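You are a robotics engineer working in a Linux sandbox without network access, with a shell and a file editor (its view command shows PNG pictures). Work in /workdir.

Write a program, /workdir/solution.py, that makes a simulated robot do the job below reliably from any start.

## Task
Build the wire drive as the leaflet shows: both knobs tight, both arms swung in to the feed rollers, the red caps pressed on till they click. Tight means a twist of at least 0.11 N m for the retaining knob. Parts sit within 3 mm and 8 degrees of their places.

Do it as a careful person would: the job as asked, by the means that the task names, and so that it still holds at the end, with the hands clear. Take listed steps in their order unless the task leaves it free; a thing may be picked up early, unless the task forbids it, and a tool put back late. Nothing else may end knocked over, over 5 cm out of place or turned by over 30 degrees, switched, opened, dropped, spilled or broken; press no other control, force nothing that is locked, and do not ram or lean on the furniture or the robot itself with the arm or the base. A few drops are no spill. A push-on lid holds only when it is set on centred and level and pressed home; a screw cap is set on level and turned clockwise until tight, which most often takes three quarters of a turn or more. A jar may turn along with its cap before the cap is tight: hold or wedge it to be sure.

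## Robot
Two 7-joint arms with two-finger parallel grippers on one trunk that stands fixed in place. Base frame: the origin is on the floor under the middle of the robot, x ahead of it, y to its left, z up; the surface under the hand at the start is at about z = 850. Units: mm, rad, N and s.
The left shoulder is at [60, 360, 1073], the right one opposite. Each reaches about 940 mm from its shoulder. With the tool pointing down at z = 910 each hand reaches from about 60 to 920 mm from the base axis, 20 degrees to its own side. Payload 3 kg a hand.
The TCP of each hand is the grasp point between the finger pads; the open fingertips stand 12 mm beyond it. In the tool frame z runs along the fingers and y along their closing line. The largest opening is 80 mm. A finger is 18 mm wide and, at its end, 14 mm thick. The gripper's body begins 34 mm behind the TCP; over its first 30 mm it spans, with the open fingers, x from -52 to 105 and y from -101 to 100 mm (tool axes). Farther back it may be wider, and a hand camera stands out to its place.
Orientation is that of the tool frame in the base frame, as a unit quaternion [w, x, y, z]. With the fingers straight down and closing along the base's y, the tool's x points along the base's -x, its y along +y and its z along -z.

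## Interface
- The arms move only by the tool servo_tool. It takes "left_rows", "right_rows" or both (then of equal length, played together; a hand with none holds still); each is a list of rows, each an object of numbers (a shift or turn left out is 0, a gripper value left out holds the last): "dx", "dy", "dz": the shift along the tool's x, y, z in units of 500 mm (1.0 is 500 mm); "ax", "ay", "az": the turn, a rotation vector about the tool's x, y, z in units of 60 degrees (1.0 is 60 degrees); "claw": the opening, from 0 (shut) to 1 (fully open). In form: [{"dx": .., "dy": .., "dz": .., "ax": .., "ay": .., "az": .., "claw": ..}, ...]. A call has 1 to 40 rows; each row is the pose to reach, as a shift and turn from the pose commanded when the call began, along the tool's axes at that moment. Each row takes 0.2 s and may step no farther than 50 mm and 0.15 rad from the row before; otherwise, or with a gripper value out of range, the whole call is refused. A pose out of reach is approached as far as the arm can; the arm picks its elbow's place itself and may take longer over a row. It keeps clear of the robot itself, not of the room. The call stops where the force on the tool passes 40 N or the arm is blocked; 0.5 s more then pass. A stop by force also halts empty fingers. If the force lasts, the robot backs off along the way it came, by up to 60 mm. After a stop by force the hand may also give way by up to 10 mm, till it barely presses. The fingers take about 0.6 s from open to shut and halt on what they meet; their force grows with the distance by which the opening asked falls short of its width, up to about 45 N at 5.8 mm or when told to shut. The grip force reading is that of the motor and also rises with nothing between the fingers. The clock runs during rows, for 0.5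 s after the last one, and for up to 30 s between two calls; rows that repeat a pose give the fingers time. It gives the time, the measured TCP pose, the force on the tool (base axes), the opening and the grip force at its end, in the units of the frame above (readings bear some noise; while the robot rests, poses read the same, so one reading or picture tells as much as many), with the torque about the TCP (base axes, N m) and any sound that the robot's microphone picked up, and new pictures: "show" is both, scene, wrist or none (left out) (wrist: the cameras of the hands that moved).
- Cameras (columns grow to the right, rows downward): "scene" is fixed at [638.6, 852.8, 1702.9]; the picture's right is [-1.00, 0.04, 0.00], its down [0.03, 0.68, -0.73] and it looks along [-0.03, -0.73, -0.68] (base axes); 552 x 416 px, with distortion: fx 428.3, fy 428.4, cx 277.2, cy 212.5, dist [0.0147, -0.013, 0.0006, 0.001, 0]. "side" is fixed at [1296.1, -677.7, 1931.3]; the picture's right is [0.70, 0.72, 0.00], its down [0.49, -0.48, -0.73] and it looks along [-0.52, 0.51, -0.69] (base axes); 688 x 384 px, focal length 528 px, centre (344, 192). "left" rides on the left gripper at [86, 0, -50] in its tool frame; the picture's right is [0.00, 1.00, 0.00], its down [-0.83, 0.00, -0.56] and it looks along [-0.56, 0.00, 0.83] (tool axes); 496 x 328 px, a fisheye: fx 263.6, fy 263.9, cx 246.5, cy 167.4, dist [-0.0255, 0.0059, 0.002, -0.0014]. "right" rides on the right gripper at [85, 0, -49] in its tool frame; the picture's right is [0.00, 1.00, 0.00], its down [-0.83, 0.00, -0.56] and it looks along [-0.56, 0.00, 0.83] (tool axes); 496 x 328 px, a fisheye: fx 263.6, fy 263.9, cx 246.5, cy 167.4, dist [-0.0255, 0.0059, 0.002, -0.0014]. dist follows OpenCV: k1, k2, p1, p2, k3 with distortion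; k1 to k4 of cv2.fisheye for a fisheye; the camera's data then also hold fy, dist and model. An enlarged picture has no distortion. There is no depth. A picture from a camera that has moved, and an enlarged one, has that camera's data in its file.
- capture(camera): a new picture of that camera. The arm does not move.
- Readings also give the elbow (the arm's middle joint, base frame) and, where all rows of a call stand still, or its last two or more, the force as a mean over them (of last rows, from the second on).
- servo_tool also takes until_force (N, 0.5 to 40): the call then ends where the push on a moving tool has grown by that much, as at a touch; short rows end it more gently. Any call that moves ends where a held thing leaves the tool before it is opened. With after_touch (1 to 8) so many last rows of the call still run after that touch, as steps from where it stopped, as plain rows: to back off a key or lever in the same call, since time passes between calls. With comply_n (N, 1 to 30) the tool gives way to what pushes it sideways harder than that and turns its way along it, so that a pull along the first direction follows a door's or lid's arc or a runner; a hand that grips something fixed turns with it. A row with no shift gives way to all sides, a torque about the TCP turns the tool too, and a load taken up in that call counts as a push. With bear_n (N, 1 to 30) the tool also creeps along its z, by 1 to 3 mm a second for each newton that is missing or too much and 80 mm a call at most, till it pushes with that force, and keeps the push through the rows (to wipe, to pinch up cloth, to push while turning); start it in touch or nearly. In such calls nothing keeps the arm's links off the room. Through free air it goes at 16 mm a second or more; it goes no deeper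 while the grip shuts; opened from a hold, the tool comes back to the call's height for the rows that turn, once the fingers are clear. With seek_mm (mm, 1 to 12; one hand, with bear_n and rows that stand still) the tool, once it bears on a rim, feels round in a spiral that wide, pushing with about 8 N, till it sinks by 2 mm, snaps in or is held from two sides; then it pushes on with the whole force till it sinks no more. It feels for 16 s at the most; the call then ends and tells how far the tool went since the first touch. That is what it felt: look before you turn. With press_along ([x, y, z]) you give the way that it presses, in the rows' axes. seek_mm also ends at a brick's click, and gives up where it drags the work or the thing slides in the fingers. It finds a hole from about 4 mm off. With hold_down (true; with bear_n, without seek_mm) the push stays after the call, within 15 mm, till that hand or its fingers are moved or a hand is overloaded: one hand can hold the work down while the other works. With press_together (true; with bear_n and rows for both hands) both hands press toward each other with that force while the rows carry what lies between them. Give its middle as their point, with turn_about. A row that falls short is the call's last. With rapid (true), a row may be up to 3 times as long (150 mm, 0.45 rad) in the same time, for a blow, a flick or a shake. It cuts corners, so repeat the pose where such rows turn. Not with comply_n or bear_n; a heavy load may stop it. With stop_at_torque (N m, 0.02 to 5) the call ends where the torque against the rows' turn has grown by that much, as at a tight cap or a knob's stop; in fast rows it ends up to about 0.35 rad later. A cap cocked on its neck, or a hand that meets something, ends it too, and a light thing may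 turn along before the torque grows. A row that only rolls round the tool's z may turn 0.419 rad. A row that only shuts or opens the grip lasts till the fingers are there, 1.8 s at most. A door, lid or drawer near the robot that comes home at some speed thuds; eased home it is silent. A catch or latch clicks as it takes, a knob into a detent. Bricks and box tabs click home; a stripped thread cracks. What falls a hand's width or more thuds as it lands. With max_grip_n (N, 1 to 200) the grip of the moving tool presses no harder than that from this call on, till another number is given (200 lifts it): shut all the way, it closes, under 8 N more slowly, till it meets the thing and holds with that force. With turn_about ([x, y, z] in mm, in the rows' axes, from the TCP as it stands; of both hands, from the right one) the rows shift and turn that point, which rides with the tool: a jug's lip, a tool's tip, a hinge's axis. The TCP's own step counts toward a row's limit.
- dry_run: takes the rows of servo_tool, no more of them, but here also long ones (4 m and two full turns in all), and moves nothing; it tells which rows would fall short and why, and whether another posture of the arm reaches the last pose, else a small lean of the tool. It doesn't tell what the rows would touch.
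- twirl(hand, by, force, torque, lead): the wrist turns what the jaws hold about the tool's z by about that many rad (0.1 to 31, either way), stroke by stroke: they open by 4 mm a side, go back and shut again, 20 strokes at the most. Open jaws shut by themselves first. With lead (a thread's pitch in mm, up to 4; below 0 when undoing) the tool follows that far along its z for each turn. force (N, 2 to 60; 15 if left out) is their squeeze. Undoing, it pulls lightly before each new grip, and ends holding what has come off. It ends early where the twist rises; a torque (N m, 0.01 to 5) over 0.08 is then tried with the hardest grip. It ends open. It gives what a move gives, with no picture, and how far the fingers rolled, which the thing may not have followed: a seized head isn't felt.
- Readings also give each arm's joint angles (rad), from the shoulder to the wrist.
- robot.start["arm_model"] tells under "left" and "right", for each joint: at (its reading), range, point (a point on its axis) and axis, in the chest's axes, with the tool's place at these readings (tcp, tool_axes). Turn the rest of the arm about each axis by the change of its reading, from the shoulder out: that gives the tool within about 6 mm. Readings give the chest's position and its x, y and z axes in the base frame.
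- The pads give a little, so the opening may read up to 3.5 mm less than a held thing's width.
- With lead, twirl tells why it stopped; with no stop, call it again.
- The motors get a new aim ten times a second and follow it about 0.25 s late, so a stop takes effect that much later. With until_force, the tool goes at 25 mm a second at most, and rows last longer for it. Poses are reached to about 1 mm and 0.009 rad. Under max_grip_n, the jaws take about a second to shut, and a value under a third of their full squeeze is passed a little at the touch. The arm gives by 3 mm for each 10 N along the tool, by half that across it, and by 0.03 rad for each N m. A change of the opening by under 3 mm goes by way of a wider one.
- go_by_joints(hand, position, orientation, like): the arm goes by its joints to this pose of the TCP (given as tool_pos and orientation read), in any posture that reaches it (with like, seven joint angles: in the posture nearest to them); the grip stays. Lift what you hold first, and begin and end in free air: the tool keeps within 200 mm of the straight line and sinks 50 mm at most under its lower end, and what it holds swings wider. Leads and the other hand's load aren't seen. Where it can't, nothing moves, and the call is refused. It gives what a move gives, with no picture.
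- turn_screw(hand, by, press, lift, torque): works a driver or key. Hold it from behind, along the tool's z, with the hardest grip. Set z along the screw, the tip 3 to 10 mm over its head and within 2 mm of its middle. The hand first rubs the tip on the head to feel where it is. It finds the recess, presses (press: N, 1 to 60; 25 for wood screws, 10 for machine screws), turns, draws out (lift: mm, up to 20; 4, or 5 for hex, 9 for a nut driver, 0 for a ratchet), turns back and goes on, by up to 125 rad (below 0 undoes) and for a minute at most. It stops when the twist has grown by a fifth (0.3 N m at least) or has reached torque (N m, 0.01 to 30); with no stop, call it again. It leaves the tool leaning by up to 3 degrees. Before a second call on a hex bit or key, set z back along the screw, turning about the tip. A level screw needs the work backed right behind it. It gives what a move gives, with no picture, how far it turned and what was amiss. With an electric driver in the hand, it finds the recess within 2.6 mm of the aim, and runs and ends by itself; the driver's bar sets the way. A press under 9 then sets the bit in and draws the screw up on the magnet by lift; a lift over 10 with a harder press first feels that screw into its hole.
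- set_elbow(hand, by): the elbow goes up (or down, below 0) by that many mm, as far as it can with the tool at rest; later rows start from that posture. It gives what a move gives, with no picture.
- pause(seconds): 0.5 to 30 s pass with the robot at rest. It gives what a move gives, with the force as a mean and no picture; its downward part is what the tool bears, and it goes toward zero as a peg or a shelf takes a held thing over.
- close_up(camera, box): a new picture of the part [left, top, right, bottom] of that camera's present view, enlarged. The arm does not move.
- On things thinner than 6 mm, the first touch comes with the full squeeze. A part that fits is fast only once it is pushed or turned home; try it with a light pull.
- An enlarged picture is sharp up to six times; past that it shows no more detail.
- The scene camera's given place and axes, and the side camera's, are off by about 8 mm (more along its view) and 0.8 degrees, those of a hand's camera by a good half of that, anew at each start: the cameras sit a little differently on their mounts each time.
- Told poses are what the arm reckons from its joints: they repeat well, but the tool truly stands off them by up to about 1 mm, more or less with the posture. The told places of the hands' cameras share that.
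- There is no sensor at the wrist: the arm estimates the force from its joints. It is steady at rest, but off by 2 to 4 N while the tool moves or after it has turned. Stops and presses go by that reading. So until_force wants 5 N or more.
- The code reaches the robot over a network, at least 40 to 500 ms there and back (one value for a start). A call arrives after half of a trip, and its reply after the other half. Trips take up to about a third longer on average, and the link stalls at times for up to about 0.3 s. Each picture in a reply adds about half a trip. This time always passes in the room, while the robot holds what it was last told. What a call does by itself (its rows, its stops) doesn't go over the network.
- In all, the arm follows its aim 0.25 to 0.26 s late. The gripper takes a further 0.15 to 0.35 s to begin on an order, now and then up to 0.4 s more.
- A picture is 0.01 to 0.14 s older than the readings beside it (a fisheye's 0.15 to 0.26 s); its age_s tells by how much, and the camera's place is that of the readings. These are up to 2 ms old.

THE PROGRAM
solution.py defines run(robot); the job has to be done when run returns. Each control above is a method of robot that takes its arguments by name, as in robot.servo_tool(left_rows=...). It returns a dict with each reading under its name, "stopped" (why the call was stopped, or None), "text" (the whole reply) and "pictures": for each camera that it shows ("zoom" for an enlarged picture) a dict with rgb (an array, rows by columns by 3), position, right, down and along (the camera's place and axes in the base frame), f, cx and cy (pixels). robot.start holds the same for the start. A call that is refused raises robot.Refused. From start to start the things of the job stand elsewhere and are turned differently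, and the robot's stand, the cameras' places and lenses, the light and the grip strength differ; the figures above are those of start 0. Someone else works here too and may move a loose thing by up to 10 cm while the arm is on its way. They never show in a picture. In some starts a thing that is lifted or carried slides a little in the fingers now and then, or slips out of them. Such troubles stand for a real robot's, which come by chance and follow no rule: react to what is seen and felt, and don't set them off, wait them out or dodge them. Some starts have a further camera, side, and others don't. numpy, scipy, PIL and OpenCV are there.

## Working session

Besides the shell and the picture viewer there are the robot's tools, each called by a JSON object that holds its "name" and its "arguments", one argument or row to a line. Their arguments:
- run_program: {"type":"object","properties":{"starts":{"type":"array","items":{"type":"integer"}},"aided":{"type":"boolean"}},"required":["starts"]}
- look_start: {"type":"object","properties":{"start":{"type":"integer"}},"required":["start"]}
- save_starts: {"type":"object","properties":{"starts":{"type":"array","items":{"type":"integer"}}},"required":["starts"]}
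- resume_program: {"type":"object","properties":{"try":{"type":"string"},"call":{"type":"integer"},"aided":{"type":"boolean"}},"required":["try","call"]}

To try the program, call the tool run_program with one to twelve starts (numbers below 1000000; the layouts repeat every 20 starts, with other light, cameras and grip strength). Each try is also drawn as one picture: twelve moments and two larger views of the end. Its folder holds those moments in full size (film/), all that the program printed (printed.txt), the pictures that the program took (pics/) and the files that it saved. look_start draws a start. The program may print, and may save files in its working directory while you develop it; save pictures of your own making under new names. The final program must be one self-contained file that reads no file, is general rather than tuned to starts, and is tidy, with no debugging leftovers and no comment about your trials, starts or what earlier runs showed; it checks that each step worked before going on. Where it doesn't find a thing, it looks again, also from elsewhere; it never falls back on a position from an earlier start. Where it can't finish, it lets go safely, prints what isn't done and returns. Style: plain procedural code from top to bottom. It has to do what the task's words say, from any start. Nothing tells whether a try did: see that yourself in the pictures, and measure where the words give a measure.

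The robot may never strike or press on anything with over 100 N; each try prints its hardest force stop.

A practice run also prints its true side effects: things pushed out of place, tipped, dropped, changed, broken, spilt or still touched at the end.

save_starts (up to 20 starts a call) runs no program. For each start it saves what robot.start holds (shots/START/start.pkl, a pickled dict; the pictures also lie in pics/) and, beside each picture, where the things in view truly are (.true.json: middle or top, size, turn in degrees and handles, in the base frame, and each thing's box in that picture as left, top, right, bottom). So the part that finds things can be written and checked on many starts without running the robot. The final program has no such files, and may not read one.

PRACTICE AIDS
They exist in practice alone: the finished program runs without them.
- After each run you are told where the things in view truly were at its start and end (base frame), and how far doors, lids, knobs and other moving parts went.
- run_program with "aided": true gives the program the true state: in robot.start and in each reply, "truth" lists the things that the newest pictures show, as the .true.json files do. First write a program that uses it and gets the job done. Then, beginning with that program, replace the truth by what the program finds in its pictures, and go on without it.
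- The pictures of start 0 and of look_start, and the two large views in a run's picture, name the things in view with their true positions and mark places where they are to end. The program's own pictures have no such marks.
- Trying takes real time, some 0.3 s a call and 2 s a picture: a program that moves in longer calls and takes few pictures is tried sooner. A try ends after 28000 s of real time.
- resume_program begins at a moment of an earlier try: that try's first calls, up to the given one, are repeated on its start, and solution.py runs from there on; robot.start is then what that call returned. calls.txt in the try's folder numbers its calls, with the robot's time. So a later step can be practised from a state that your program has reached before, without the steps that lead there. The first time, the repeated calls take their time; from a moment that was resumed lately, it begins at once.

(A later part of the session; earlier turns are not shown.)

```bash
cd /workdir; cat src/65_find* src/70_plan*
```

```text
# ---------------------------------------------------------------- finding the boards and the parts

DOUBTFUL, SURE = 18.0, 42.0
FLAT = np.diag([0, 0, 1e3, 1e8, 1e8, 0])
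COUNT = {'arm': 2, 'inlet guide': 1, 'middle guide': 1, 'pinion': 1, 'gear': 2, 'roller': 2, 'knob': 2, 'cap': 2}


def is_round(kind):
    return SHAPES[kind]['period'] < 90


def tinted(rgb, colour):
    r, g, b = np.moveaxis(rgb.astype(np.float32), -1, 0)
    if colour == 'red':
        return (r > 1.08 * np.maximum(g, b) + 10) & (r - g > 1.7 * (g - b))
    if colour == 'green':
        return (g > 1.06 * r + 6) & (g > 1.04 * b + 6)
    if colour == 'blue':
        return (b > 1.15 * r + 8) & (b > 1.03 * g + 2)
    if colour == 'brass':
        return (b < 0.92 * g - 4) & (r > 0.95 * g) & (r < 1.6 * g)
    return np.ptp([r, g, b], axis=0) < 0.18 * g + 10


def colour_share(kind, T, pics):
    """How much of the part's main body has its colour in the pictures."""
    shape = SHAPES[kind]
    _, into, half = shape['solids'][0]
    points = apply(T @ inv(into), np.array(list(itertools.product((-0.55, 0, 0.55), repeat=3))) * half + [0, 0, 0.4 * half[2]])
    return np.mean([tinted(sample(pic['rgb'], project(pic, points)[0][None]), shape['colour']).mean() for pic in pics])


def ground():
    """What loose parts can lie on."""
    return [box([-900, -1500, -99], [900, 1500, 0], shifted(world['housing'], [0, 0, -PLATE_HEIGHT]))] + [
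        solid for T in world['boards'] for solid in moved(BOARD['solids'], T)] + moved(HOUSING['solids'], world['housing'])


def at_rest(kind, T, solids, slack):
    """Whether a part could lie so: it sinks into nothing, and what it touches lies round its middle."""
    points = apply(T, SHAPES[kind]['edges'][::2, :3])
    gaps = distance(solids, points)
    feet = (points[gaps < slack] - apply(T, SHAPES[kind]['middle'])) @ np.array([rz(a)[0] for a in range(0, 360, 45)]).T
    return gaps.min() > -slack and len(feet) > 0 and feet.max(0).min() > -slack


def leanings(steepest, step):
    """Turns that lean a thing every way, about step degrees apart, in three bands of steepness."""
    return [[rot(np.radians(a) * rz(b)[:, 0]) for a in band for b in np.linspace(0, 360, round(360 * np.sin(np.radians(a)) / step), False)]
            for band in np.array_split(np.arange(step, steepest, step), 3)]


def resting_poses(kind, spot, half, fine):
    """Groups of poses in which a part may lie with its middle near a spot: flat on each level, and leaning."""
    shape, table = SHAPES[kind], table_level()
    reach = np.abs(shape['edges'][:, :3] - shape['middle']).max() + half
    levels, outward = [table], []
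    for T, size, level in [(T, BOARD_SIZE[:2] / 2, T[2, 3] + BOARD_SIZE[2]) for T in world['boards']] + [
            (world['housing'], PLATE_SIZE / 2, table + PLATE_HEIGHT)]:
        place = apply(inv(T), spot)[:2]
        beyond = np.abs(place) - size
        if beyond.max() < half:
            levels = [level] + levels * bool(beyond.max() > -half)
        if beyond.max() < reach and T is not world['housing']:
            ways = [T[:3, i] * np.sign(place[i]) for i in (0, 1) if beyond[i] > -reach + 10]
            outward += ways + ([unit(ways[0] + ways[1])] if len(ways) == 2 else [])
    if fine:
        bands = leanings(58, 7) if is_round(kind) else leanings(40, 13)
    else:
        askew, steep = ((-30, 0, 30), (14, 23, 32, 41, 50)) if is_round(kind) else ((0,), (14, 28))
        bands = [[rot(np.radians(a) * rz(b + 90) @ way) for a in steep for b in askew for way in outward]] * bool(outward)
    spins = [rz(shape['period'] * k / 3) for k in range(3 if fine and is_toothed(shape) else 1)]
    groups = [(rest['axes'], level) for level in levels for rest in shape['rests']]
    groups += [([lean @ axes for lean in leans for axes in rest['axes']], table if outward else levels[0])
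               for leans in bands for rest in shape['rests'] if rest['leans']]
    for turns, level in groups:
        poses = np.tile(np.eye(4), (len(turns) * len(spins), 1, 1))
        poses[:, :3, :3] = [axes @ spin for axes in turns for spin in spins]
        poses[:, :2, 3] = -(poses[:, :2, :3] @ shape['middle'])
        poses[:, 2, 3] = level - spot[2] - lowest(shape['solids'], poses)
        yield poses


def guesses(view, kind, spot, half, fine=False):
    """Rough poses of a part near a spot that its edges and colour in a view speak for, as (merit, pose)."""
    shape, found = SHAPES[kind], []
    u, v = project(view, spot)[0].astype(int)
    n = int((half + (45 if kind == 'arm' else 10)) * view['f'] / (view['cam'][2, 3] - spot[2]))
    if tinted(view['rgb'][max(v - n, 0):v + n:4, max(u - n, 0):u + n:4], shape['colour']).sum() > 20:
        solids = near(ground(), spot, half + 90)
        pattern = shape['edges' if fine and is_toothed(shape) else 'pattern']
        for poses in resting_poses(kind, spot, half, fine):
            found += [(score, T) for score, T in scan(view, dict(shape, pattern=pattern), poses, spot, half, 1 + (not fine) + 2 * (kind == 'arm'))
                      if score > 5 and colour_share(kind, T, [view]) > 0.3 and (fine or at_rest(kind, T, solids, 6))]
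    return found


def showing(pics, point, count):
    """The pictures that have a point nearest their middle."""
    off = [np.abs(2 * project(pic, point)[0] / pic['rgb'].shape[1::-1] - 1).max() for pic in pics]
    return [pics[i] for i in np.argsort(off)[:count] if off[i] < max(0.9, min(off) + 0.01)]


def clash(a, b):
    return norm(middle_of(a) - middle_of(b)) < 100 and min(
        distance(solids_of(p), apply(q['T'], np.vstack([SHAPES[q['kind']]['edges'][::5, :3] * 0.9, SHAPES[q['kind']]['middle']]))).min()
        for p, q in ((a, b), (b, a))) < -2


def judge(shape, T, pics, reach):
    """A pose's merit and the share of its edges found, where each picture may be a little off by itself."""
    rates = []
    for pic in pics:
        along = pic['cam'][:3, 2]
        weight = np.diag([0.3] * 3 + [1e6] * 3)
        weight[:3, :3] += 10 * np.outer(along, along)
        eased = fit(shape, T, [pic], [2.5, 1.8, 1.2, 0.8, reach], (T, weight))
        rates.append(rate(shape, eased, [pic], reach))
    share, length = np.array(rates).T
    return float(np.mean((share - 0.2) * length)), float(share.mean())


def discount_known(pic):
    """The picture, with the edges of the boards and of the housing's plate set aside, and all that the housing hides."""
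    known = np.zeros(pic['rgb'].shape[:2], np.uint8)
    rims = [(T, BOARD_SIZE[:2] / 2, z) for T in world['boards'] for z in (15.5, 0)] + [(world['housing'], PLATE_SIZE / 2, -0.5)]
    for T, (x, y), z in rims:
        corners = apply(T, [[-x, -y, z], [x, -y, z], [x, y, z], [-x, y, z]])
        for a, b in zip(corners, np.roll(corners, 1, 0)):
            pixels, depth = project(pic, np.linspace(a, b, 30))
            if depth.max() > 100 and (z != 0 or np.cross(b - a, pic['cam'][:3, 3] - a)[2] > 0):
                width = 2.6 * pic['f'] / norm(pic['point'] - pic['cam'][:3, 3])
                cv2.polylines(known, [pixels[depth > 100].round().astype(np.int32)], False, 1, round(width))
    return dict(pic, known=known, screens=pic['screens'] + moved(HOUSING['solids'], shifted(world['housing'], [0, 0, -1.5])))


def examine(kind, pics, spot, half):
    """The likeliest part of that kind within half (mm) of a spot in pictures, or None."""
    shape, fits = SHAPES[kind], []
    pics = [discount_known(pic) for pic in pics]
    solids = near(ground(), spot, half + 90) + [solid for part in world['loose'] + world['fitted'] for solid in solids_of(part)
                                                if half + 8 < norm(middle_of(part)[:2] - spot[:2]) < 150]

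    def as_part(T):
        score, share = judge(shape, T, pics, 0.5)
        doubt = (1 if at_rest(kind, T, solids, 5) else 0.5) * (1 if colour_share(kind, T, pics) > 0.3 else 0.4)
        return dict(kind=kind, T=T, merit=min(score, score * doubt), share=share)

    for pic in pics:
        view = from_above(pic, spot, half + 65, 1.2) if kind == 'arm' else from_above(pic, spot, half + 42, 0.9)
        for _, start in sorted(guesses(view, kind, spot, half, True), key=lambda guess: -guess[0])[:8]:
            fits.append(as_part(refine(shape, start, [pic], np.diag([0, 0, 3, 300, 300, 0]), 1.5 if is_round(kind) else 3.5, 0.5)))
    if fits:
        best = max(fits, key=lambda part: part['merit'])['T']
        flips = [flip @ rz(a) for flip in shape['flips'] for a in ((0,) if is_round(kind) else (0, 180))]
        starts = [best] + [best @ turned(np.eye(4), flip, shape['middle']) for flip in flips]
        fits = [as_part(refine(shape, start, pics, np.diag([0, 0, 2, 100, 100, 0]), 1.5, 0.6)) for start in starts]
    return max((part for part in fits if part['share'] > 0.3 and part['merit'] > DOUBTFUL), key=lambda part: part['merit'], default=None)


def note(part):
    """Adds a part to the loose ones, unless a surer one takes up its place; drops those whose place it takes."""
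    rivals = [other for other in world['loose'] + world['fitted'] if clash(part, other)]
    if all(other['merit'] < part['merit'] for other in rivals):
        for other in rivals:
            forget(other)
        world['loose'].append(part)


def forget(part):
    world['loose'] = [other for other in world['loose'] if other is not part]


def missing(kind):
    return sum(part['kind'] == kind and part['merit'] > SURE for part in world['loose'] + world['fitted']) < COUNT[kind]


def detect(pics, kinds):
    """Notes the parts of these kinds that pictures of the table show."""
    hints = {kind: [] for kind in kinds}
    for pic in pics:
        middle, n = pic['point'], round(pic['radius'] / 45)
        view = from_above(discount_known(pic), middle, 1.15 * pic['radius'], 1.2)
        for x, y, kind in itertools.product(np.arange(n) - (n - 1) / 2, np.arange(n) - (n - 1) / 2, kinds):
            hints[kind] += [(score, apply(T, SHAPES[kind]['middle'])) for score, T in guesses(view, kind, middle + [60 * x, 60 * y, 0], 33)]
    for kind, _ in itertools.product(kinds, range(10)):
        taken = [solid for part in world['loose'] + world['fitted'] if part['merit'] > SURE for solid in solids_of(part)]
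        left = [hint for hint in hints[kind] if distance(taken, hint[1][None])[0] > 5]
        if left and missing(kind):
            place = max(left, key=lambda hint: hint[0])[1]
            hints[kind] = [hint for hint in left if norm(hint[1][:2] - place[:2]) > 12]
            for pic in showing(pics, place, 2):
                part = examine(kind, [pic], place, 12)
                if part:
                    note(part)
                if not part or part['merit'] > SURE:
                    break


def settled(part, pics):
    """The part let down on what it lies on, and squared with that where it lies flat."""
    shape, T = SHAPES[part['kind']], part['T']
    if shape['two_faced'] and T[2, 2] < 0:
        T = T @ turned(np.eye(4), rx(180), shape['middle'])
    up = T[2, :3]
    flats = [[0, 0, 1], [0, 0, -1]] + ([unit(up * [1, 1, 0])] if is_round(part['kind']) else [*np.eye(3)[:2], *-np.eye(3)[:2]])
    flat = max(flats, key=lambda flat: up @ flat)
    lies_flat = angle(up, flat) < 6
    if lies_flat:
        T = turned(T, swing(T[:3, :3] @ flat, [0, 0, 1]), apply(T, shape['middle']))
    drop = min((table_level() + height - lowest(shape['solids'], T) for height in (0, BOARD_SIZE[2], PLATE_HEIGHT)), key=abs)
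    T = shifted(T, [0, 0, drop * (abs(drop) < 4)])
    return dict(part, T=fit(shape, T, pics, [1.2, 0.9, 0.6], (T, np.diag([0, 0, 1e4, 1e8, 1e8, 0]))))


# ---------------------------------------------------------------- searching the table

def hands_for(*points):
    """Both hands, first the one with the shorter reach to these points."""
    return sorted(SIDE, key=lambda hand: max(norm(point[:2] - shoulder(hand)[:2]) for point in points))


def look_by(hands, *view):
    """A picture from the first of these hands that can take it."""
    try:
        return look(hands[0], *view)
    except Trouble:
        return look(hands[1], *view)


def find_board(point):
    """The pose of a parts board near a point."""
    poses = np.array([frame(axes=rz(yaw)) for yaw in range(-90, 90, 2)])
    for turn in 0, -90, 45:
        pic = look_by(hands_for(point), point, 230, 380, turn)
        fits = [fit(BOARD, T, [pic], [6, 4, 3, 2, 1.5], (T, FLAT))
                for _, T in scan(from_above(pic, point, 300, 3), BOARD, poses, point - [0, 0, BOARD_SIZE[2]], 130, 3)]
        T = max(fits, key=lambda T: merit(BOARD, T, [pic], 1.5))
        if merit(BOARD, T, [pic], 1.5) > 150:
            return T
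    raise Trouble('no board is there')


def survey(kinds, attempt=0):
    """Pictures the whole working area, each attempt from other places, and notes the boards and parts in it."""
    level = BOARD_SIZE[2] - PLATE_HEIGHT
    xs, ys = ((-125, 55), (410, 250, 85)) if attempt % 2 == 0 else ((-215, -45, 125), (490, 330, 170, 20))
    boards, pics = [], []
    for side in -1, 1:
        with contextlib.suppress(Trouble):
            boards.append(find_board(apply(world['bench'], [0, 305 * side, level])))
        for i, y in enumerate(ys[::-side]):
            for x in xs[::(-1) ** i]:
                point = apply(world['bench'], [x, y * side, level])
                with contextlib.suppress(Trouble):
                    pics.append(look_by(hands_for(point), point, 130, 300, -60 * (attempt // 2), 18))
    if len(boards) >= len(world['boards']):
        world['boards'] = [fit(BOARD, T, showing(pics, T[:3, 3], 6), [3, 2, 1.5, 1], (T, FLAT)) for T in boards]
    detect(pics, kinds)


def look_around(point):
    """Finds out anew what lies near a point."""
    for part in world['loose']:
        if norm(middle_of(part)[:2] - point[:2]) < 150:
            part['merit'] = min(part['merit'], DOUBTFUL)
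    point = np.r_[point[:2], table_level() + BOARD_SIZE[2]]
    detect([look_by(hands_for(point), point, 160, 300, 0, 18)], list(COUNT))


def inspect(part, site):
    """The part as it lies now, from two close pictures; None if it is not there."""
    kind, point = part['kind'], middle_of(part)
    hands = hands_for(point, seat_of(site)[:3, 3])
    forget(part)
    pics = [look_by(hands, point, 70 if kind == 'arm' else 50, 190, turn, 12) for turn in (0, -90)]
    found = examine(kind, pics, point, 20)
    if found is None or found['share'] < 0.34 or found['merit'] < 30 or any(clash(found, other) for other in world['fitted']):
        return None
    found = dict(settled(found, pics), merit=max(found['merit'], 2 * SURE))
    for other in [other for other in world['loose'] if clash(found, other)]:
        forget(other)
    world['loose'].append(found)
    return found


def find_part(site):
    """A loose part for a site, freshly measured."""
    kind, place = site['kind'], apply(world['housing'], site['seat'][:3, 3] * [1, 3, 1])
    for attempt in range(5):
        if attempt:
            survey([kind], attempt - 1)
        for _ in range(8):
            known = [part for part in world['loose'] if part['kind'] == kind]
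            if not known:
                break
            part = min(known, key=lambda part: (-min(part['merit'], SURE), not part.get('handled'), norm(middle_of(part) - place)))
            found = inspect(part, site)
            if found:
                return found
            if part['merit'] > SURE:
                look_around(middle_of(part))
    raise Trouble(f'no {kind} is to be found')


# ---------------------------------------------------------------- planning grips
# A grip G is the tool's pose in the part's frame; its inverse P is the part's pose in the tool's frame.

ROOM = 1.2
SWUNG_OUT = 12.0
LEANED = np.array([frame(axes=ry(tilt) @ DOWN) for tilt in range(-60, 70, 3)])
LOWEST_FINGER = (LEANED[:, 2, :3] @ FINGER.T).min(1)
LOWEST_BODY = (LEANED[:, 2, :3] @ BODY.T).min(1) - 4


def bite(hold, G):
    """How much (mm) of a hold's patch lies well under the pads; G is in the hold's frame."""
    x, _, z = apply(inv(G), hold['patch']).T
    return np.clip(np.min([9 - np.abs(x), z + 6, TIP - z], axis=0) / 3, 0, 1).mean() * hold['height']


def upright_grips(part):
    """Grips along the part's axis, in which it can go straight on its pins, as (cost, grip, width)."""
    shape = SHAPES[part['kind']]
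    for hold, higher in itertools.product(shape['holds'], (0, 2.5, 5, 7.5)):
        G = frame([0, 0, shape['tips'] + TIP + higher], DOWN)
        if bite(hold, G) > 4 and hold['width'] < 30 + 20 * is_round(part['kind']):
            for spin in hold['spins']:
                yield higher + 3 * (hold is not shape['holds'][0]), hold['T'] @ turned(G, rz(spin)), hold['width']


def drop_costs(kind, P):
    """For each lean of the tool, how far from upright a part is once let go, and how far the hand is above its foot."""
    poses = LEANED @ P
    tilt = np.degrees(np.arccos(np.clip(poses[:, 2, 2], -1, 1)))
    askew = np.abs(wrap(tilt, 90))
    foot = lowest(SHAPES[kind]['solids'], poses)
    tube_down = (kind == 'inlet guide') & (poses[:, 2, 0] < -0.5)
    cost = np.where((askew < 23) & ~tube_down & (LOWEST_FINGER - foot > ROOM), 100 * np.round(tilt / 90) + askew, np.inf)
    return cost, LOWEST_BODY - foot


def leaned_grips(part):
    """Grips from which the part can be put down again, cheaper the nearer to upright that is."""
    shape, T = SHAPES[part['kind']], part['T']
    floor = lowest(shape['solids'], T)
    for hold in shape['holds']:
        for spin in hold['spins']:
            base = hold['T'] @ frame(axes=rz(spin + heading(T[2, :3]) * (len(hold['spins']) > 2)))
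            up = (T @ base)[2, :3]
            for tilt in range(-48, 64, 6) if abs(up[1]) < 0.3 else ():
                aim = frame([0, 0, hold['aim']], ry(heading([up[2], up[0]]) + tilt) @ DOWN)
                for aside, back in itertools.product((-6, -3, 0, 3, 6), (0, 2, 4, 6, 8, 10, 13, 16, 18)):
                    G = aim @ frame([aside, 0, -back])
                    level = (T @ base @ G)[2]
                    if min((FINGER @ level[:3]).min(), (BODY @ level[:3]).min() - 4) + level[3] > min(floor, table_level() + 1) + ROOM:
                        held = bite(hold, G)
                        cost, spare = drop_costs(part['kind'], inv(base @ G))
                        if held > 4.5 and np.isfinite(cost[spare > ROOM]).any():
                            yield (cost[spare > ROOM].min() + 1.5 * max(12 - held, 0) + 0.3 * abs(aside) + 0.05 * abs(tilt), base @ G,
                                   hold['width'])


def reachable(hand, *poses):
    """Whether the arm can take these poses, the first of which must not have failed it before."""
    return not any(hand == who and norm(T[:3, 3] - poses[0][:3, 3]) < 15 and norm(rotvec(T[:3, :3] @ poses[0][:3, :3].T)) < 0.4
                   for who, T in world['failed']) and all(solve(hand, T) is not None for T in poses)


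def way_in(part, G, width, solids):
    """The widest opening with which the fingers get round a part, and the room that they have; None if there is none."""
    goal, own = part['T'] @ G, moved(SHAPES[part['kind']]['solids'], inv(G))
    if room_for(goal, width, solids) > ROOM and distance(own, finger_points(width + 1.5)).min() > 0:
        for opening in width + 14, width + 9, width + 6:
            if room_for(goal, opening, solids) > ROOM and min(room_for(frame([0, 0, -back]), opening, own) for back in (0, 8, 16)) > 1.7:
                room = min(room_for(backed(goal, back), opening, solids) for back in (4, 12, 24, 40))
                if room > ROOM:
                    return opening, room


def way_on(hand, site, P, width):
    """The pose (in the housing's frame) in which a held part goes on its pins with room for the hand, or None."""
    kind, H = site['kind'], world['housing']
    solids = near(obstacles(), seat_of(site)[:3, 3], 150)
    spins = [SWUNG_OUT * np.sign(site['seat'][1, 3])] if kind == 'arm' else range(0, 360, 10 if is_round(kind) else SHAPES[kind]['period'])
    options = []
    for spin in spins:
        seat = site['seat'] @ frame(axes=rz(spin))
        goal = H @ seat @ inv(P)
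        ends = [goal] + [H @ site['seat'] @ inv(P)] * (kind == 'arm')
        room = min(room_for(shifted(T, [0, 0, 1.5]), opening, solids) for T in ends for opening in (width, width + 7))
        if room > 1.5:
            options.append((min(room, 3.5) - 0.004 * abs(wrap(heading(-goal[:3, 0]) - bearing(hand, goal[:3, 3]) + 45)), seat, ends))
    for _, seat, ends in sorted(options, key=lambda option: -option[0]):
        if reachable(hand, *ends, shifted(ends[0], [0, 0, 70])):
            return seat


def plan_pick(part, site):
    """The hand, grip, width and opening with which to take a part, straight to its site if that can be done; or None."""
    hands = hands_for(middle_of(part), seat_of(site)[:3, 3])
    solids = near(obstacles(part), middle_of(part), 220)
    options, checked = [], {}
    for cost, G, width in upright_grips(part) if part['T'][2, 2] > 0.6 else ():
        way = way_in(part, G, width, solids)
        if way:
            options.append((cost - 0.4 * (way[0] - width) - 1.5 * min(way[1], 5), G, width, way[0]))
    for hand in hands:
        for _, G, width, opening in sorted(options, key=lambda option: option[0] + 0.01 * abs(
                wrap(heading(-(part['T'] @ option[1])[:3, 0]) - bearing(hand, middle_of(part)) + 45))):
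            alike = (hand, width, G[2, 3], is_round(part['kind']) or heading(G[:3, 0]))
            if checked.get(alike, True) and reachable(hand, part['T'] @ G, backed(part['T'] @ G, 40)):
                checked[alike] = way_on(hand, site, inv(G), width) is not None
                if checked[alike]:
                    return hand, G, width, opening
    options = []
    for cost, G, width in sorted(leaned_grips(part), key=lambda grip: grip[0]):
        if options and cost > min(option[0] for option in options):
            break
        way = way_in(part, G, width, solids)
        for hand in hands if way else ():
            if reachable(hand, part['T'] @ G, backed(part['T'] @ G, 40)):
                options.append((cost + 0.4 * (width + 14 - way[0]) + 1.5 * max(4 - way[1], 0) + 4 * hands.index(hand), hand, G, width, way[0]))
                break
    return min(options, key=lambda option: option[0])[1:] if options else None


def free_spots(hand, site):
    """Places on the boards, else on the table, where a part can be put down and taken up again; the best first."""
    spots = []
    others = moved(HOUSING['solids'], world['housing']) + [solid for part in world['loose'] for solid in solids_of(part)]
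    for x, y in itertools.product(range(-170, 130, 20), range(-440, 441, 20)):
        spot = apply(world['bench'], [x, y, -PLATE_HEIGHT])
        inside = max([(BOARD_SIZE[:2] / 2 - np.abs(apply(inv(T), spot)[:2])).min() for T in world['boards']] + [-99])
        spot[2] += BOARD_SIZE[2] * (inside > 0)
        free = distance(others, spot[None])[0]
        stretch = min(max(norm(p[:2] - shoulder(who)[:2]) for p in (spot, seat_of(site)[:3, 3])) for who in SIDE)
        if abs(inside + 10) > 35 and free > 45 and norm(spot[:2] - shoulder(hand)[:2]) < 780:
            spots.append((min(free, 110) + min(abs(inside), 45) - 60 * (inside < 0) - max(stretch - 660, 0)
                          - 0.06 * norm(spot - tool(hand)[:3, 3]), spot))
    return [spot for _, spot in sorted(spots, key=lambda spot: -spot[0])]


def plan_drop(hand, site, P, width):
    """The tool's pose at which to let go of a held part, as near to upright as can be."""
    shape, solids, spots = SHAPES[site['kind']], obstacles(), free_spots(hand, site)
    cost, spare = drop_costs(site['kind'], P)
    cost = cost + np.where(spare > ROOM, 0, np.where(spare > -12, 8, np.inf))
    for some in spots[:24], spots[24:200:4]:
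        for i in np.argsort(cost)[:np.isfinite(cost).sum()]:
            for spot in some:
                close = near(solids, spot, 230)
                for turn in 0, -30, 30, -60, 60, -90, 90, -120, 120, -150, 150, 180:
                    goal = turned(LEANED[i], rz(bearing(hand, spot) - 45 + turn))
                    goal = shifted(goal, spot - np.r_[apply(goal @ P, shape['middle'])[:2], lowest(shape['solids'], goal @ P)])
                    if all(room_for(backed(goal, back), width + 10, close) > ROOM + back / 10 for back in (0, 20)) and distance(
                            close, apply(shifted(goal @ P, [0, 0, 8]), shape['edges'][::9, :3])).min() > 7 and reachable(hand, goal, backed(goal, 40)):
                        return goal
    world['failed'].clear()
    raise Trouble(f'there is no place to put the {site["kind"]} down')
```

```bash
cd /workdir; cat src/75_handle* src/80_install* src/90_run*
```

```text
# ---------------------------------------------------------------- picking up and putting down

def picture_of(hand, kind, T, margin):
    span = apply(T, SHAPES[kind]['edges'][:, :3])
    middle = (span.min(0) + span.max(0)) / 2
    return zoom(hand, middle, np.linalg.norm(span - middle, axis=1).max() + margin)


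def is_held():
    held = world['held']
    return held is not None and abs(gap(held['hand']) - held['width'] + 1) < 3.2


def check_held():
    if not is_held():
        raise Trouble(f'the {world["held"]["kind"]} is not in the fingers')


def measure_held():
    """Brings the held part's pose in the fingers up to date with the hand's camera."""
    check_held()
    held = world['held']
    shape, here = SHAPES[held['kind']], tool(held['hand'])
    pic = picture_of(held['hand'], held['kind'], here @ held['P'], 6)
    axes = np.kron(np.eye(2), here[:3, :3])
    loose, stiff = (axes @ np.diag([0.1, 1, 0.1, roll, pitch, 20]) @ axes.T for roll, pitch in ((3000, 100), (1e6, 1e6)))
    middle, fits = apply(held['P'], shape['middle']), []
    for shifts, pitches in ((-3, -1.5, 0, 1.5, 3), (0, -6, 6)), (range(-10, 11, 2), range(-24, 25, 8)):
        starts = [here @ shifted(turned(held['P'], ry(pitch), middle), [x, 0, z]) for x in shifts for z in shifts for pitch in pitches]
        fits.append(best_of(shape, starts, pic, loose, 5))
        if fits[-1][1] > 0.42:
            break
    T, share = max(fits, key=lambda found: found[1])
    if share > 0.3:
        axis = (here @ held['P'])[:3, 2]
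        if angle(T[:3, 2], axis) < 3:
            T = turned(T, swing(T[:3, 2], axis), apply(T, shape['middle']))
            T = fit(shape, T, [pic], [0.8, 0.6, 0.45, 0.35], (T, stiff))
        held['P'] = inv(here) @ T


def take_hold(part, site, plan):
    """Grips a part as planned, after a last look from just above it."""
    kind, shape = part['kind'], SHAPES[part['kind']]
    if plan is None:
        world['failed'].clear()
        raise Trouble(f'there is no way to grip the {kind}')
    hand, G, width, opening = plan
    world['failed'].append((hand, part['T'] @ G))
    park(OTHER[hand])
    travel(hand, backed(part['T'] @ G, 40), opening)
    pic = picture_of(hand, kind, part['T'], 8)
    starts = [shifted(part['T'], [x, y, 0]) for x in (-2, 0, 2) for y in (-2, 0, 2)]
    T, share = best_of(shape, starts, pic, np.diag([0.05, 0.05, 1e4, 1e8, 1e8, 100]), 3)
    if share < 0.27:
        raise Trouble(f'the {kind} is no longer where it was')
    if is_round(kind):
        G = inv(T) @ shifted(part['T'], T[:3, 3] - part['T'][:3, 3]) @ G
    goal = T @ G
    settle(hand, backed(goal, 24), 80)
    if feel(hand, goal, 7, speed=25) and (inv(tool(hand)) @ goal)[2, 3] > 2:
        raise Trouble(f'the fingers met something on their way to the {kind}')
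    forget(part)
    world['held'] = dict(hand=hand, site=site, kind=kind, width=width, P=inv(G))
    grip(hand, 0)
    check_held()


def pick(part, site, plan):
    take_hold(part, site, plan)
    hand = world['held']['hand']
    go(hand, shifted(tool(hand), [0, 0, 45]), 70)
    measure_held()
    world['failed'].pop()


def let_go(wider):
    """Opens the fingers by that much and draws them back; gives the part as it was held."""
    held, world['held'] = world['held'], None
    hand = held['hand']
    part = dict(kind=held['kind'], T=tool(hand) @ held['P'], merit=2 * SURE, handled=True)
    grip(hand, held['width'] + wider, 4)
    go(hand, backed(tool(hand), 40), 70)
    return part


def put_down():
    """Lays the held part on a free spot, turned as far toward upright as the hand can."""
    held = world['held']
    hand, solids = held['hand'], SHAPES[held['kind']]['solids']
    goal = plan_drop(hand, held['site'], held['P'], held['width'])
    floor = lowest(solids, goal @ held['P'])
    world['failed'].append((hand, goal))
    travel(hand, shifted(goal, [0, 0, 35]))
    measure_held()
    goal = shifted(goal, [0, 0, floor - lowest(solids, goal @ held['P'])])
    if feel(hand, goal, 6, speed=20) and tool(hand)[2, 3] > goal[2, 3] + 7:
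        raise Trouble(f'the hand met something as it put the {held["kind"]} down')
    check_held()
    world['failed'].pop()
    world['loose'].append(let_go(10))


def make_room(part):
    """Moves the nearest neighbour that can be gripped away from a part; tells whether there was one."""
    for other in sorted(world['loose'], key=lambda other: norm(middle_of(other) - middle_of(part))):
        site = next(site for site in SITES if site['kind'] == other['kind'])
        if other is not part and norm(middle_of(other) - middle_of(part)) < 110 and not other.get('handled'):
            other = inspect(other, site)
            plan = other and plan_pick(other, site)
            if plan:
                pick(other, site, plan)
                put_down()
                return True
    return False


# ---------------------------------------------------------------- putting parts on

KNOB_TORQUE = 0.18
THREAD_PITCH = 1.25


def fitted_solids():
    return [solid for part in world['fitted'] for solid in solids_of(part)]


def measure_site(hand, site):
    """Brings the housing's pose up to date from a wide and a close picture of a site, taken past the held part."""
    H, held = world['housing'], world['held']
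    top = seat_of(site)[:3, 3] + [0, 0, site['rise']]
    in_hand = moved(SHAPES[held['kind']]['solids'], tool(hand) @ held['P'])
    wide = zoom(hand, top, 75)
    wide['screens'] += in_hand + fitted_solids()
    weight = np.diag([0.3, 0.3, 1e4, 1e8, 1e8, 1e5])
    for shifts in (0,), (-3, 0, 3), (-9, -6, -3, 0, 3, 6, 9):
        starts = [shifted(H, [x, y, 0]) for x in shifts for y in shifts]
        T = max((fit(HOUSING, T, [wide], [2.5, 2, 1.5, 1, 0.7, 0.7], (T, weight)) for T in starts), key=lambda T: merit(HOUSING, T, [wide], 0.8))
        if rate(HOUSING, T, [wide], 0.8)[0] > 0.4:
            break
    if rate(HOUSING, T, [wide], 0.8)[0] < 0.25:
        raise Trouble('the housing is not where it was')
    move_housing(T)
    close = zoom(hand, seat_of(site)[:3, 3] + [0, 0, site['rise'] - 7], 27)
    close['screens'] += in_hand + [solid for part in world['fitted'] if norm(part['T'][:2, 3] - top[:2]) > 12 for solid in solids_of(part)]
    starts = [shifted(T, [x, y, 0]) for x in (-1.2, 0, 1.2) for y in (-1.2, 0, 1.2)]
    T, share = best_of(site['marks'], starts, close, np.diag([0.3, 0.3, 1e4, 1e8, 1e8, 1e8]), 5)
    if share > 0.25:
        move_housing(T)


def put_on(site):
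    """Brings the held part to the top of its pin; gives False if it does not lie right in the fingers for that."""
    held, kind = world['held'], site['kind']
    hand = held['hand']
    for arrived in False, True:
        straight = angle(held['P'][:3, 2], [0, 0, -1]) < (3 if kind == 'knob' else 10) and (kind != 'knob' or abs(held['P'][0, 3]) < 2.5)
        seat = way_on(hand, site, held['P'], held['width']) if straight else None
        if seat is None:
            return False
        (go if arrived else travel)(hand, shifted(world['housing'] @ seat @ inv(held['P']), [0, 0, site['rise'] + 30]))
        measure_held()
    measure_site(hand, site)
    world['placed'][site['name']], bot['heard'] = seat, ''
    goal = world['housing'] @ seat @ inv(held['P'])
    settle(hand, shifted(goal, [0, 0, site['rise'] + 3]))
    if kind == 'knob' and not feel(hand, shifted(goal, [0, 0, site['rise'] - 7]), 6, speed=12):
        raise Trouble('the knob did not meet its stud')
    check_held()
    return True


def on_pin(hand, site):
    """Pictures a part that should be on its pin, at any height; gives its pose, or None."""
    kind, rise = site['kind'], site['rise']
    T = world['housing'] @ world['placed'][site['name']]
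    pic = picture_of(hand, kind, shifted(T, [0, 0, rise / 2]), rise / 2 + 5)
    pic['screens'] += fitted_solids() + [solid for solid in moved(HOUSING['solids'], world['housing']) if solid[0]]
    fits = []
    for heights, turns in ((0, 1.5) if kind != 'knob' else range(10), (0,)), (np.arange(0, rise + 1, 1.5), range(-30, 31, 6) if kind == 'arm' else (0,)):
        starts = [shifted(T, [x, y, z]) @ frame(axes=rz(turn)) for z in heights for turn in turns
                  for x, y in ((0, 0), (1.5, 0), (-1.5, 0), (0, 1.5), (0, -1.5))]
        fits.append(best_of(SHAPES[kind], starts, pic, np.diag([0.3, 0.3, 0.02, 1e5, 1e5, 20]), 6))
        if fits[-1][1] > 0.42:
            break
    found, share = max(fits, key=lambda found: found[1])
    return found if share > 0.3 and colour_share(kind, found, [pic]) > 0.3 else None


def look_at_site(site):
    """The part on a site's pin, seen from where a hand is or else from other sides; None if it is not there."""
    point = seat_of(site)[:3, 3] + [0, 0, 10]
    hand = min(SIDE, key=lambda hand: norm(tool(hand)[:3, 3] - point))
    for turn in [None] * (norm(tool(hand)[:3, 3] - point) < 100) + [-45, -135, 45]:
        if turn is not None:
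            hand = hands_for(point)[0]
            aim_at(hand, point, 170, turn, 12)
        T = on_pin(hand, site)
        if T is not None:
            return dict(kind=site['kind'], T=T, merit=np.inf)


def height_of(T, site):
    return T[2, 3] - seat_of(site)[2, 3]


def is_home(part, site):
    askew = 0 if is_round(site['kind']) else wrap(heading(part['T'][:3, 0]) - heading(seat_of(site)[:3, 0]), SHAPES[site['kind']]['period'])
    return height_of(part['T'], site) < 2 and abs(askew) < 4 and (site['kind'] not in ('knob', 'cap') or site['pin'] in world['fast'])


def push_down(hand, site):
    """Lowers the held part to its seat, feeling for the bore if it meets the rim."""
    level = tool(hand)[2, 3] - height_of(tool(hand) @ world['held']['P'], site)
    for push in 7, 12, 0, 12, 0, 14:
        if push:
            feel(hand, shifted(tool(hand), [0, 0, level - tool(hand)[2, 3] - 0.7 * push]), push)
        else:
            play(hand, [tool(hand)] * 2, bear_n=10, seek_mm=3)
        check_held()
        if tool(hand)[2, 3] < level + 2:
            return
    raise Trouble(f'the {site["name"]} does not go on')


def swing_in(hand, site):
    """Turns the held arm about its post until its roller meets the feed roller."""
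    now = tool(hand) @ world['held']['P']
    home = heading(seat_of(site)[:3, 0]) - 1.2 * np.sign(site['seat'][1, 3])
    goal = turned(shifted(tool(hand), [0, 0, 0.4]), rz(wrap(home - heading(now[:3, 0]))), now[:3, 3])
    play(hand, path(hand, goal, 20) + [goal])
    world['placed'][site['name']] = site['seat']


def press_home(hand, site):
    """Presses the held cap until it clicks."""
    for push in 0, 10, 16, 24, 32:
        if push:
            feel(hand, shifted(tool(hand), [0, 0, -2 - 0.65 * push]), push, speed=12)
        if 'snap' in bot['heard'] or 'click' in bot['heard']:
            return world['fast'].add(site['pin'])
    raise Trouble('the cap does not click')


def tighten(hand, site):
    """Turns the held knob down its stud until it has resisted twice in a row."""
    above, world['held'], stops = world['held']['P'][2, 3], None, 0
    for by in 10, 14, 14, 8, 8, 8, 8:
        reply = call('twirl', hand=hand, by=by, force=25, torque=KNOB_TORQUE, lead=THREAD_PITCH)
        stops = stops + 1 if 'twist' in str(reply['stopped']) else 0
        knob = on_pin(hand, site)
        if knob is None or height_of(knob, site) > site['rise'] - 0.6:
            break
        if stops > 1 and height_of(knob, site) < 2:
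            world['fast'].add(site['pin'])
            return go(hand, backed(tool(hand), 40), 70)
        settle(hand, frame(knob[:3, 3] + [0, 0, above], tool(hand)[:3, :3]))
    raise Trouble(f'the {site["name"]} is not down tight yet')


def work_home(site):
    """Takes the part that is held on its pin the rest of the way, and lets go."""
    hand = world['held']['hand']
    if site['kind'] == 'knob':
        return tighten(hand, site)
    push_down(hand, site)
    if site['kind'] == 'arm':
        swing_in(hand, site)
    if site['kind'] == 'cap':
        press_home(hand, site)
    let_go(6)


# ---------------------------------------------------------------- the job

def recover(site):
    """After trouble: lays down what is still held, draws the hand back and looks at what lies there now."""
    hand = min(SIDE, key=lambda hand: tool(hand)[2, 3])
    point, held = tool(hand)[:3, 3], world['held']
    if is_held():
        world['placed'].pop(site['name'], None)
        go(held['hand'], shifted(tool(held['hand']), [0, 0, 45]), 50)
        measure_held()
        put_down()
    else:
        world['held'] = None
        if held:
            grip(held['hand'], max(held['width'], gap(held['hand'])) + 6, 4)
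        go(hand, backed(tool(hand), 40), 60)
    T, H = find_housing(), world['housing']
    if norm(T[:2, 3] - H[:2, 3]) > 4 or angle(T[:3, 0], H[:3, 0]) > 1.5:
        move_housing(frame([*T[:2, 3], H[2, 3]], T[:3, :3]))
    if site['name'] not in world['placed']:
        look_around(point)
        if missing(site['kind']):
            survey([site['kind']])


def advance(site):
    """Looks how a site stands and does the next thing for it; tells whether its part is home."""
    part = look_at_site(site) if site['name'] in world['placed'] else None
    if is_home(part, site) if part else site['pin'] in world['fast']:
        world['fitted'].append(dict(kind=site['kind'], T=seat_of(site), merit=np.inf))
        world['loose'] = [other for other in world['loose'] if not clash(world['fitted'][-1], other)]
        return True
    if part and height_of(part['T'], site) < site['rise'] - 0.6:
        take_hold(part, site, plan_pick(part, site))
        work_home(site)
        return False
    if world['placed'].pop(site['name'], None) is not None and not part:
        look_around(seat_of(site)[:3, 3])
    part = part or find_part(site)
    plan = plan_pick(part, site)
    if plan or not make_room(part):
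        pick(part, site, plan)
        if put_on(site):
            work_home(site)
        else:
            put_down()
    return False


def fit_part(site):
    """Works at a site, as often as it takes, until its part is seen to be home."""
    shaken = False
    for _ in range(20):
        try:
            if shaken:
                recover(site)
                shaken = False
            if advance(site):
                return
        except Trouble as trouble:
            print(f'{site["name"]}: {trouble}')
            shaken = world['held'] is not None or not shaken
    raise Trouble(f'the {site["name"]} could not be fitted')


def run(robot):
    connect(robot)
    try:
        get_bearings()
        survey(list(COUNT))
        for site in SITES:
            fit_part(site)
        del world['fitted'][-4:]
        for site in SITES[-4:]:  # the arms may have swung out as the caps went on
            fit_part(site)
        print('The wire drive is built.')
    except Trouble as trouble:
        print(f'Stopped: {trouble}. Not done:', ', '.join(site['name'] for site in SITES[len(world['fitted']):]))
    with contextlib.suppress(Trouble):
        if world['held']:
            hand = world['held']['hand']
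            feel(hand, shifted(tool(hand), [0, 0, table_level() - tool(hand)[2, 3]]), 6)
            let_go(8)
    for hand in SIDE:
        with contextlib.suppress(Trouble):
            park(hand)
```

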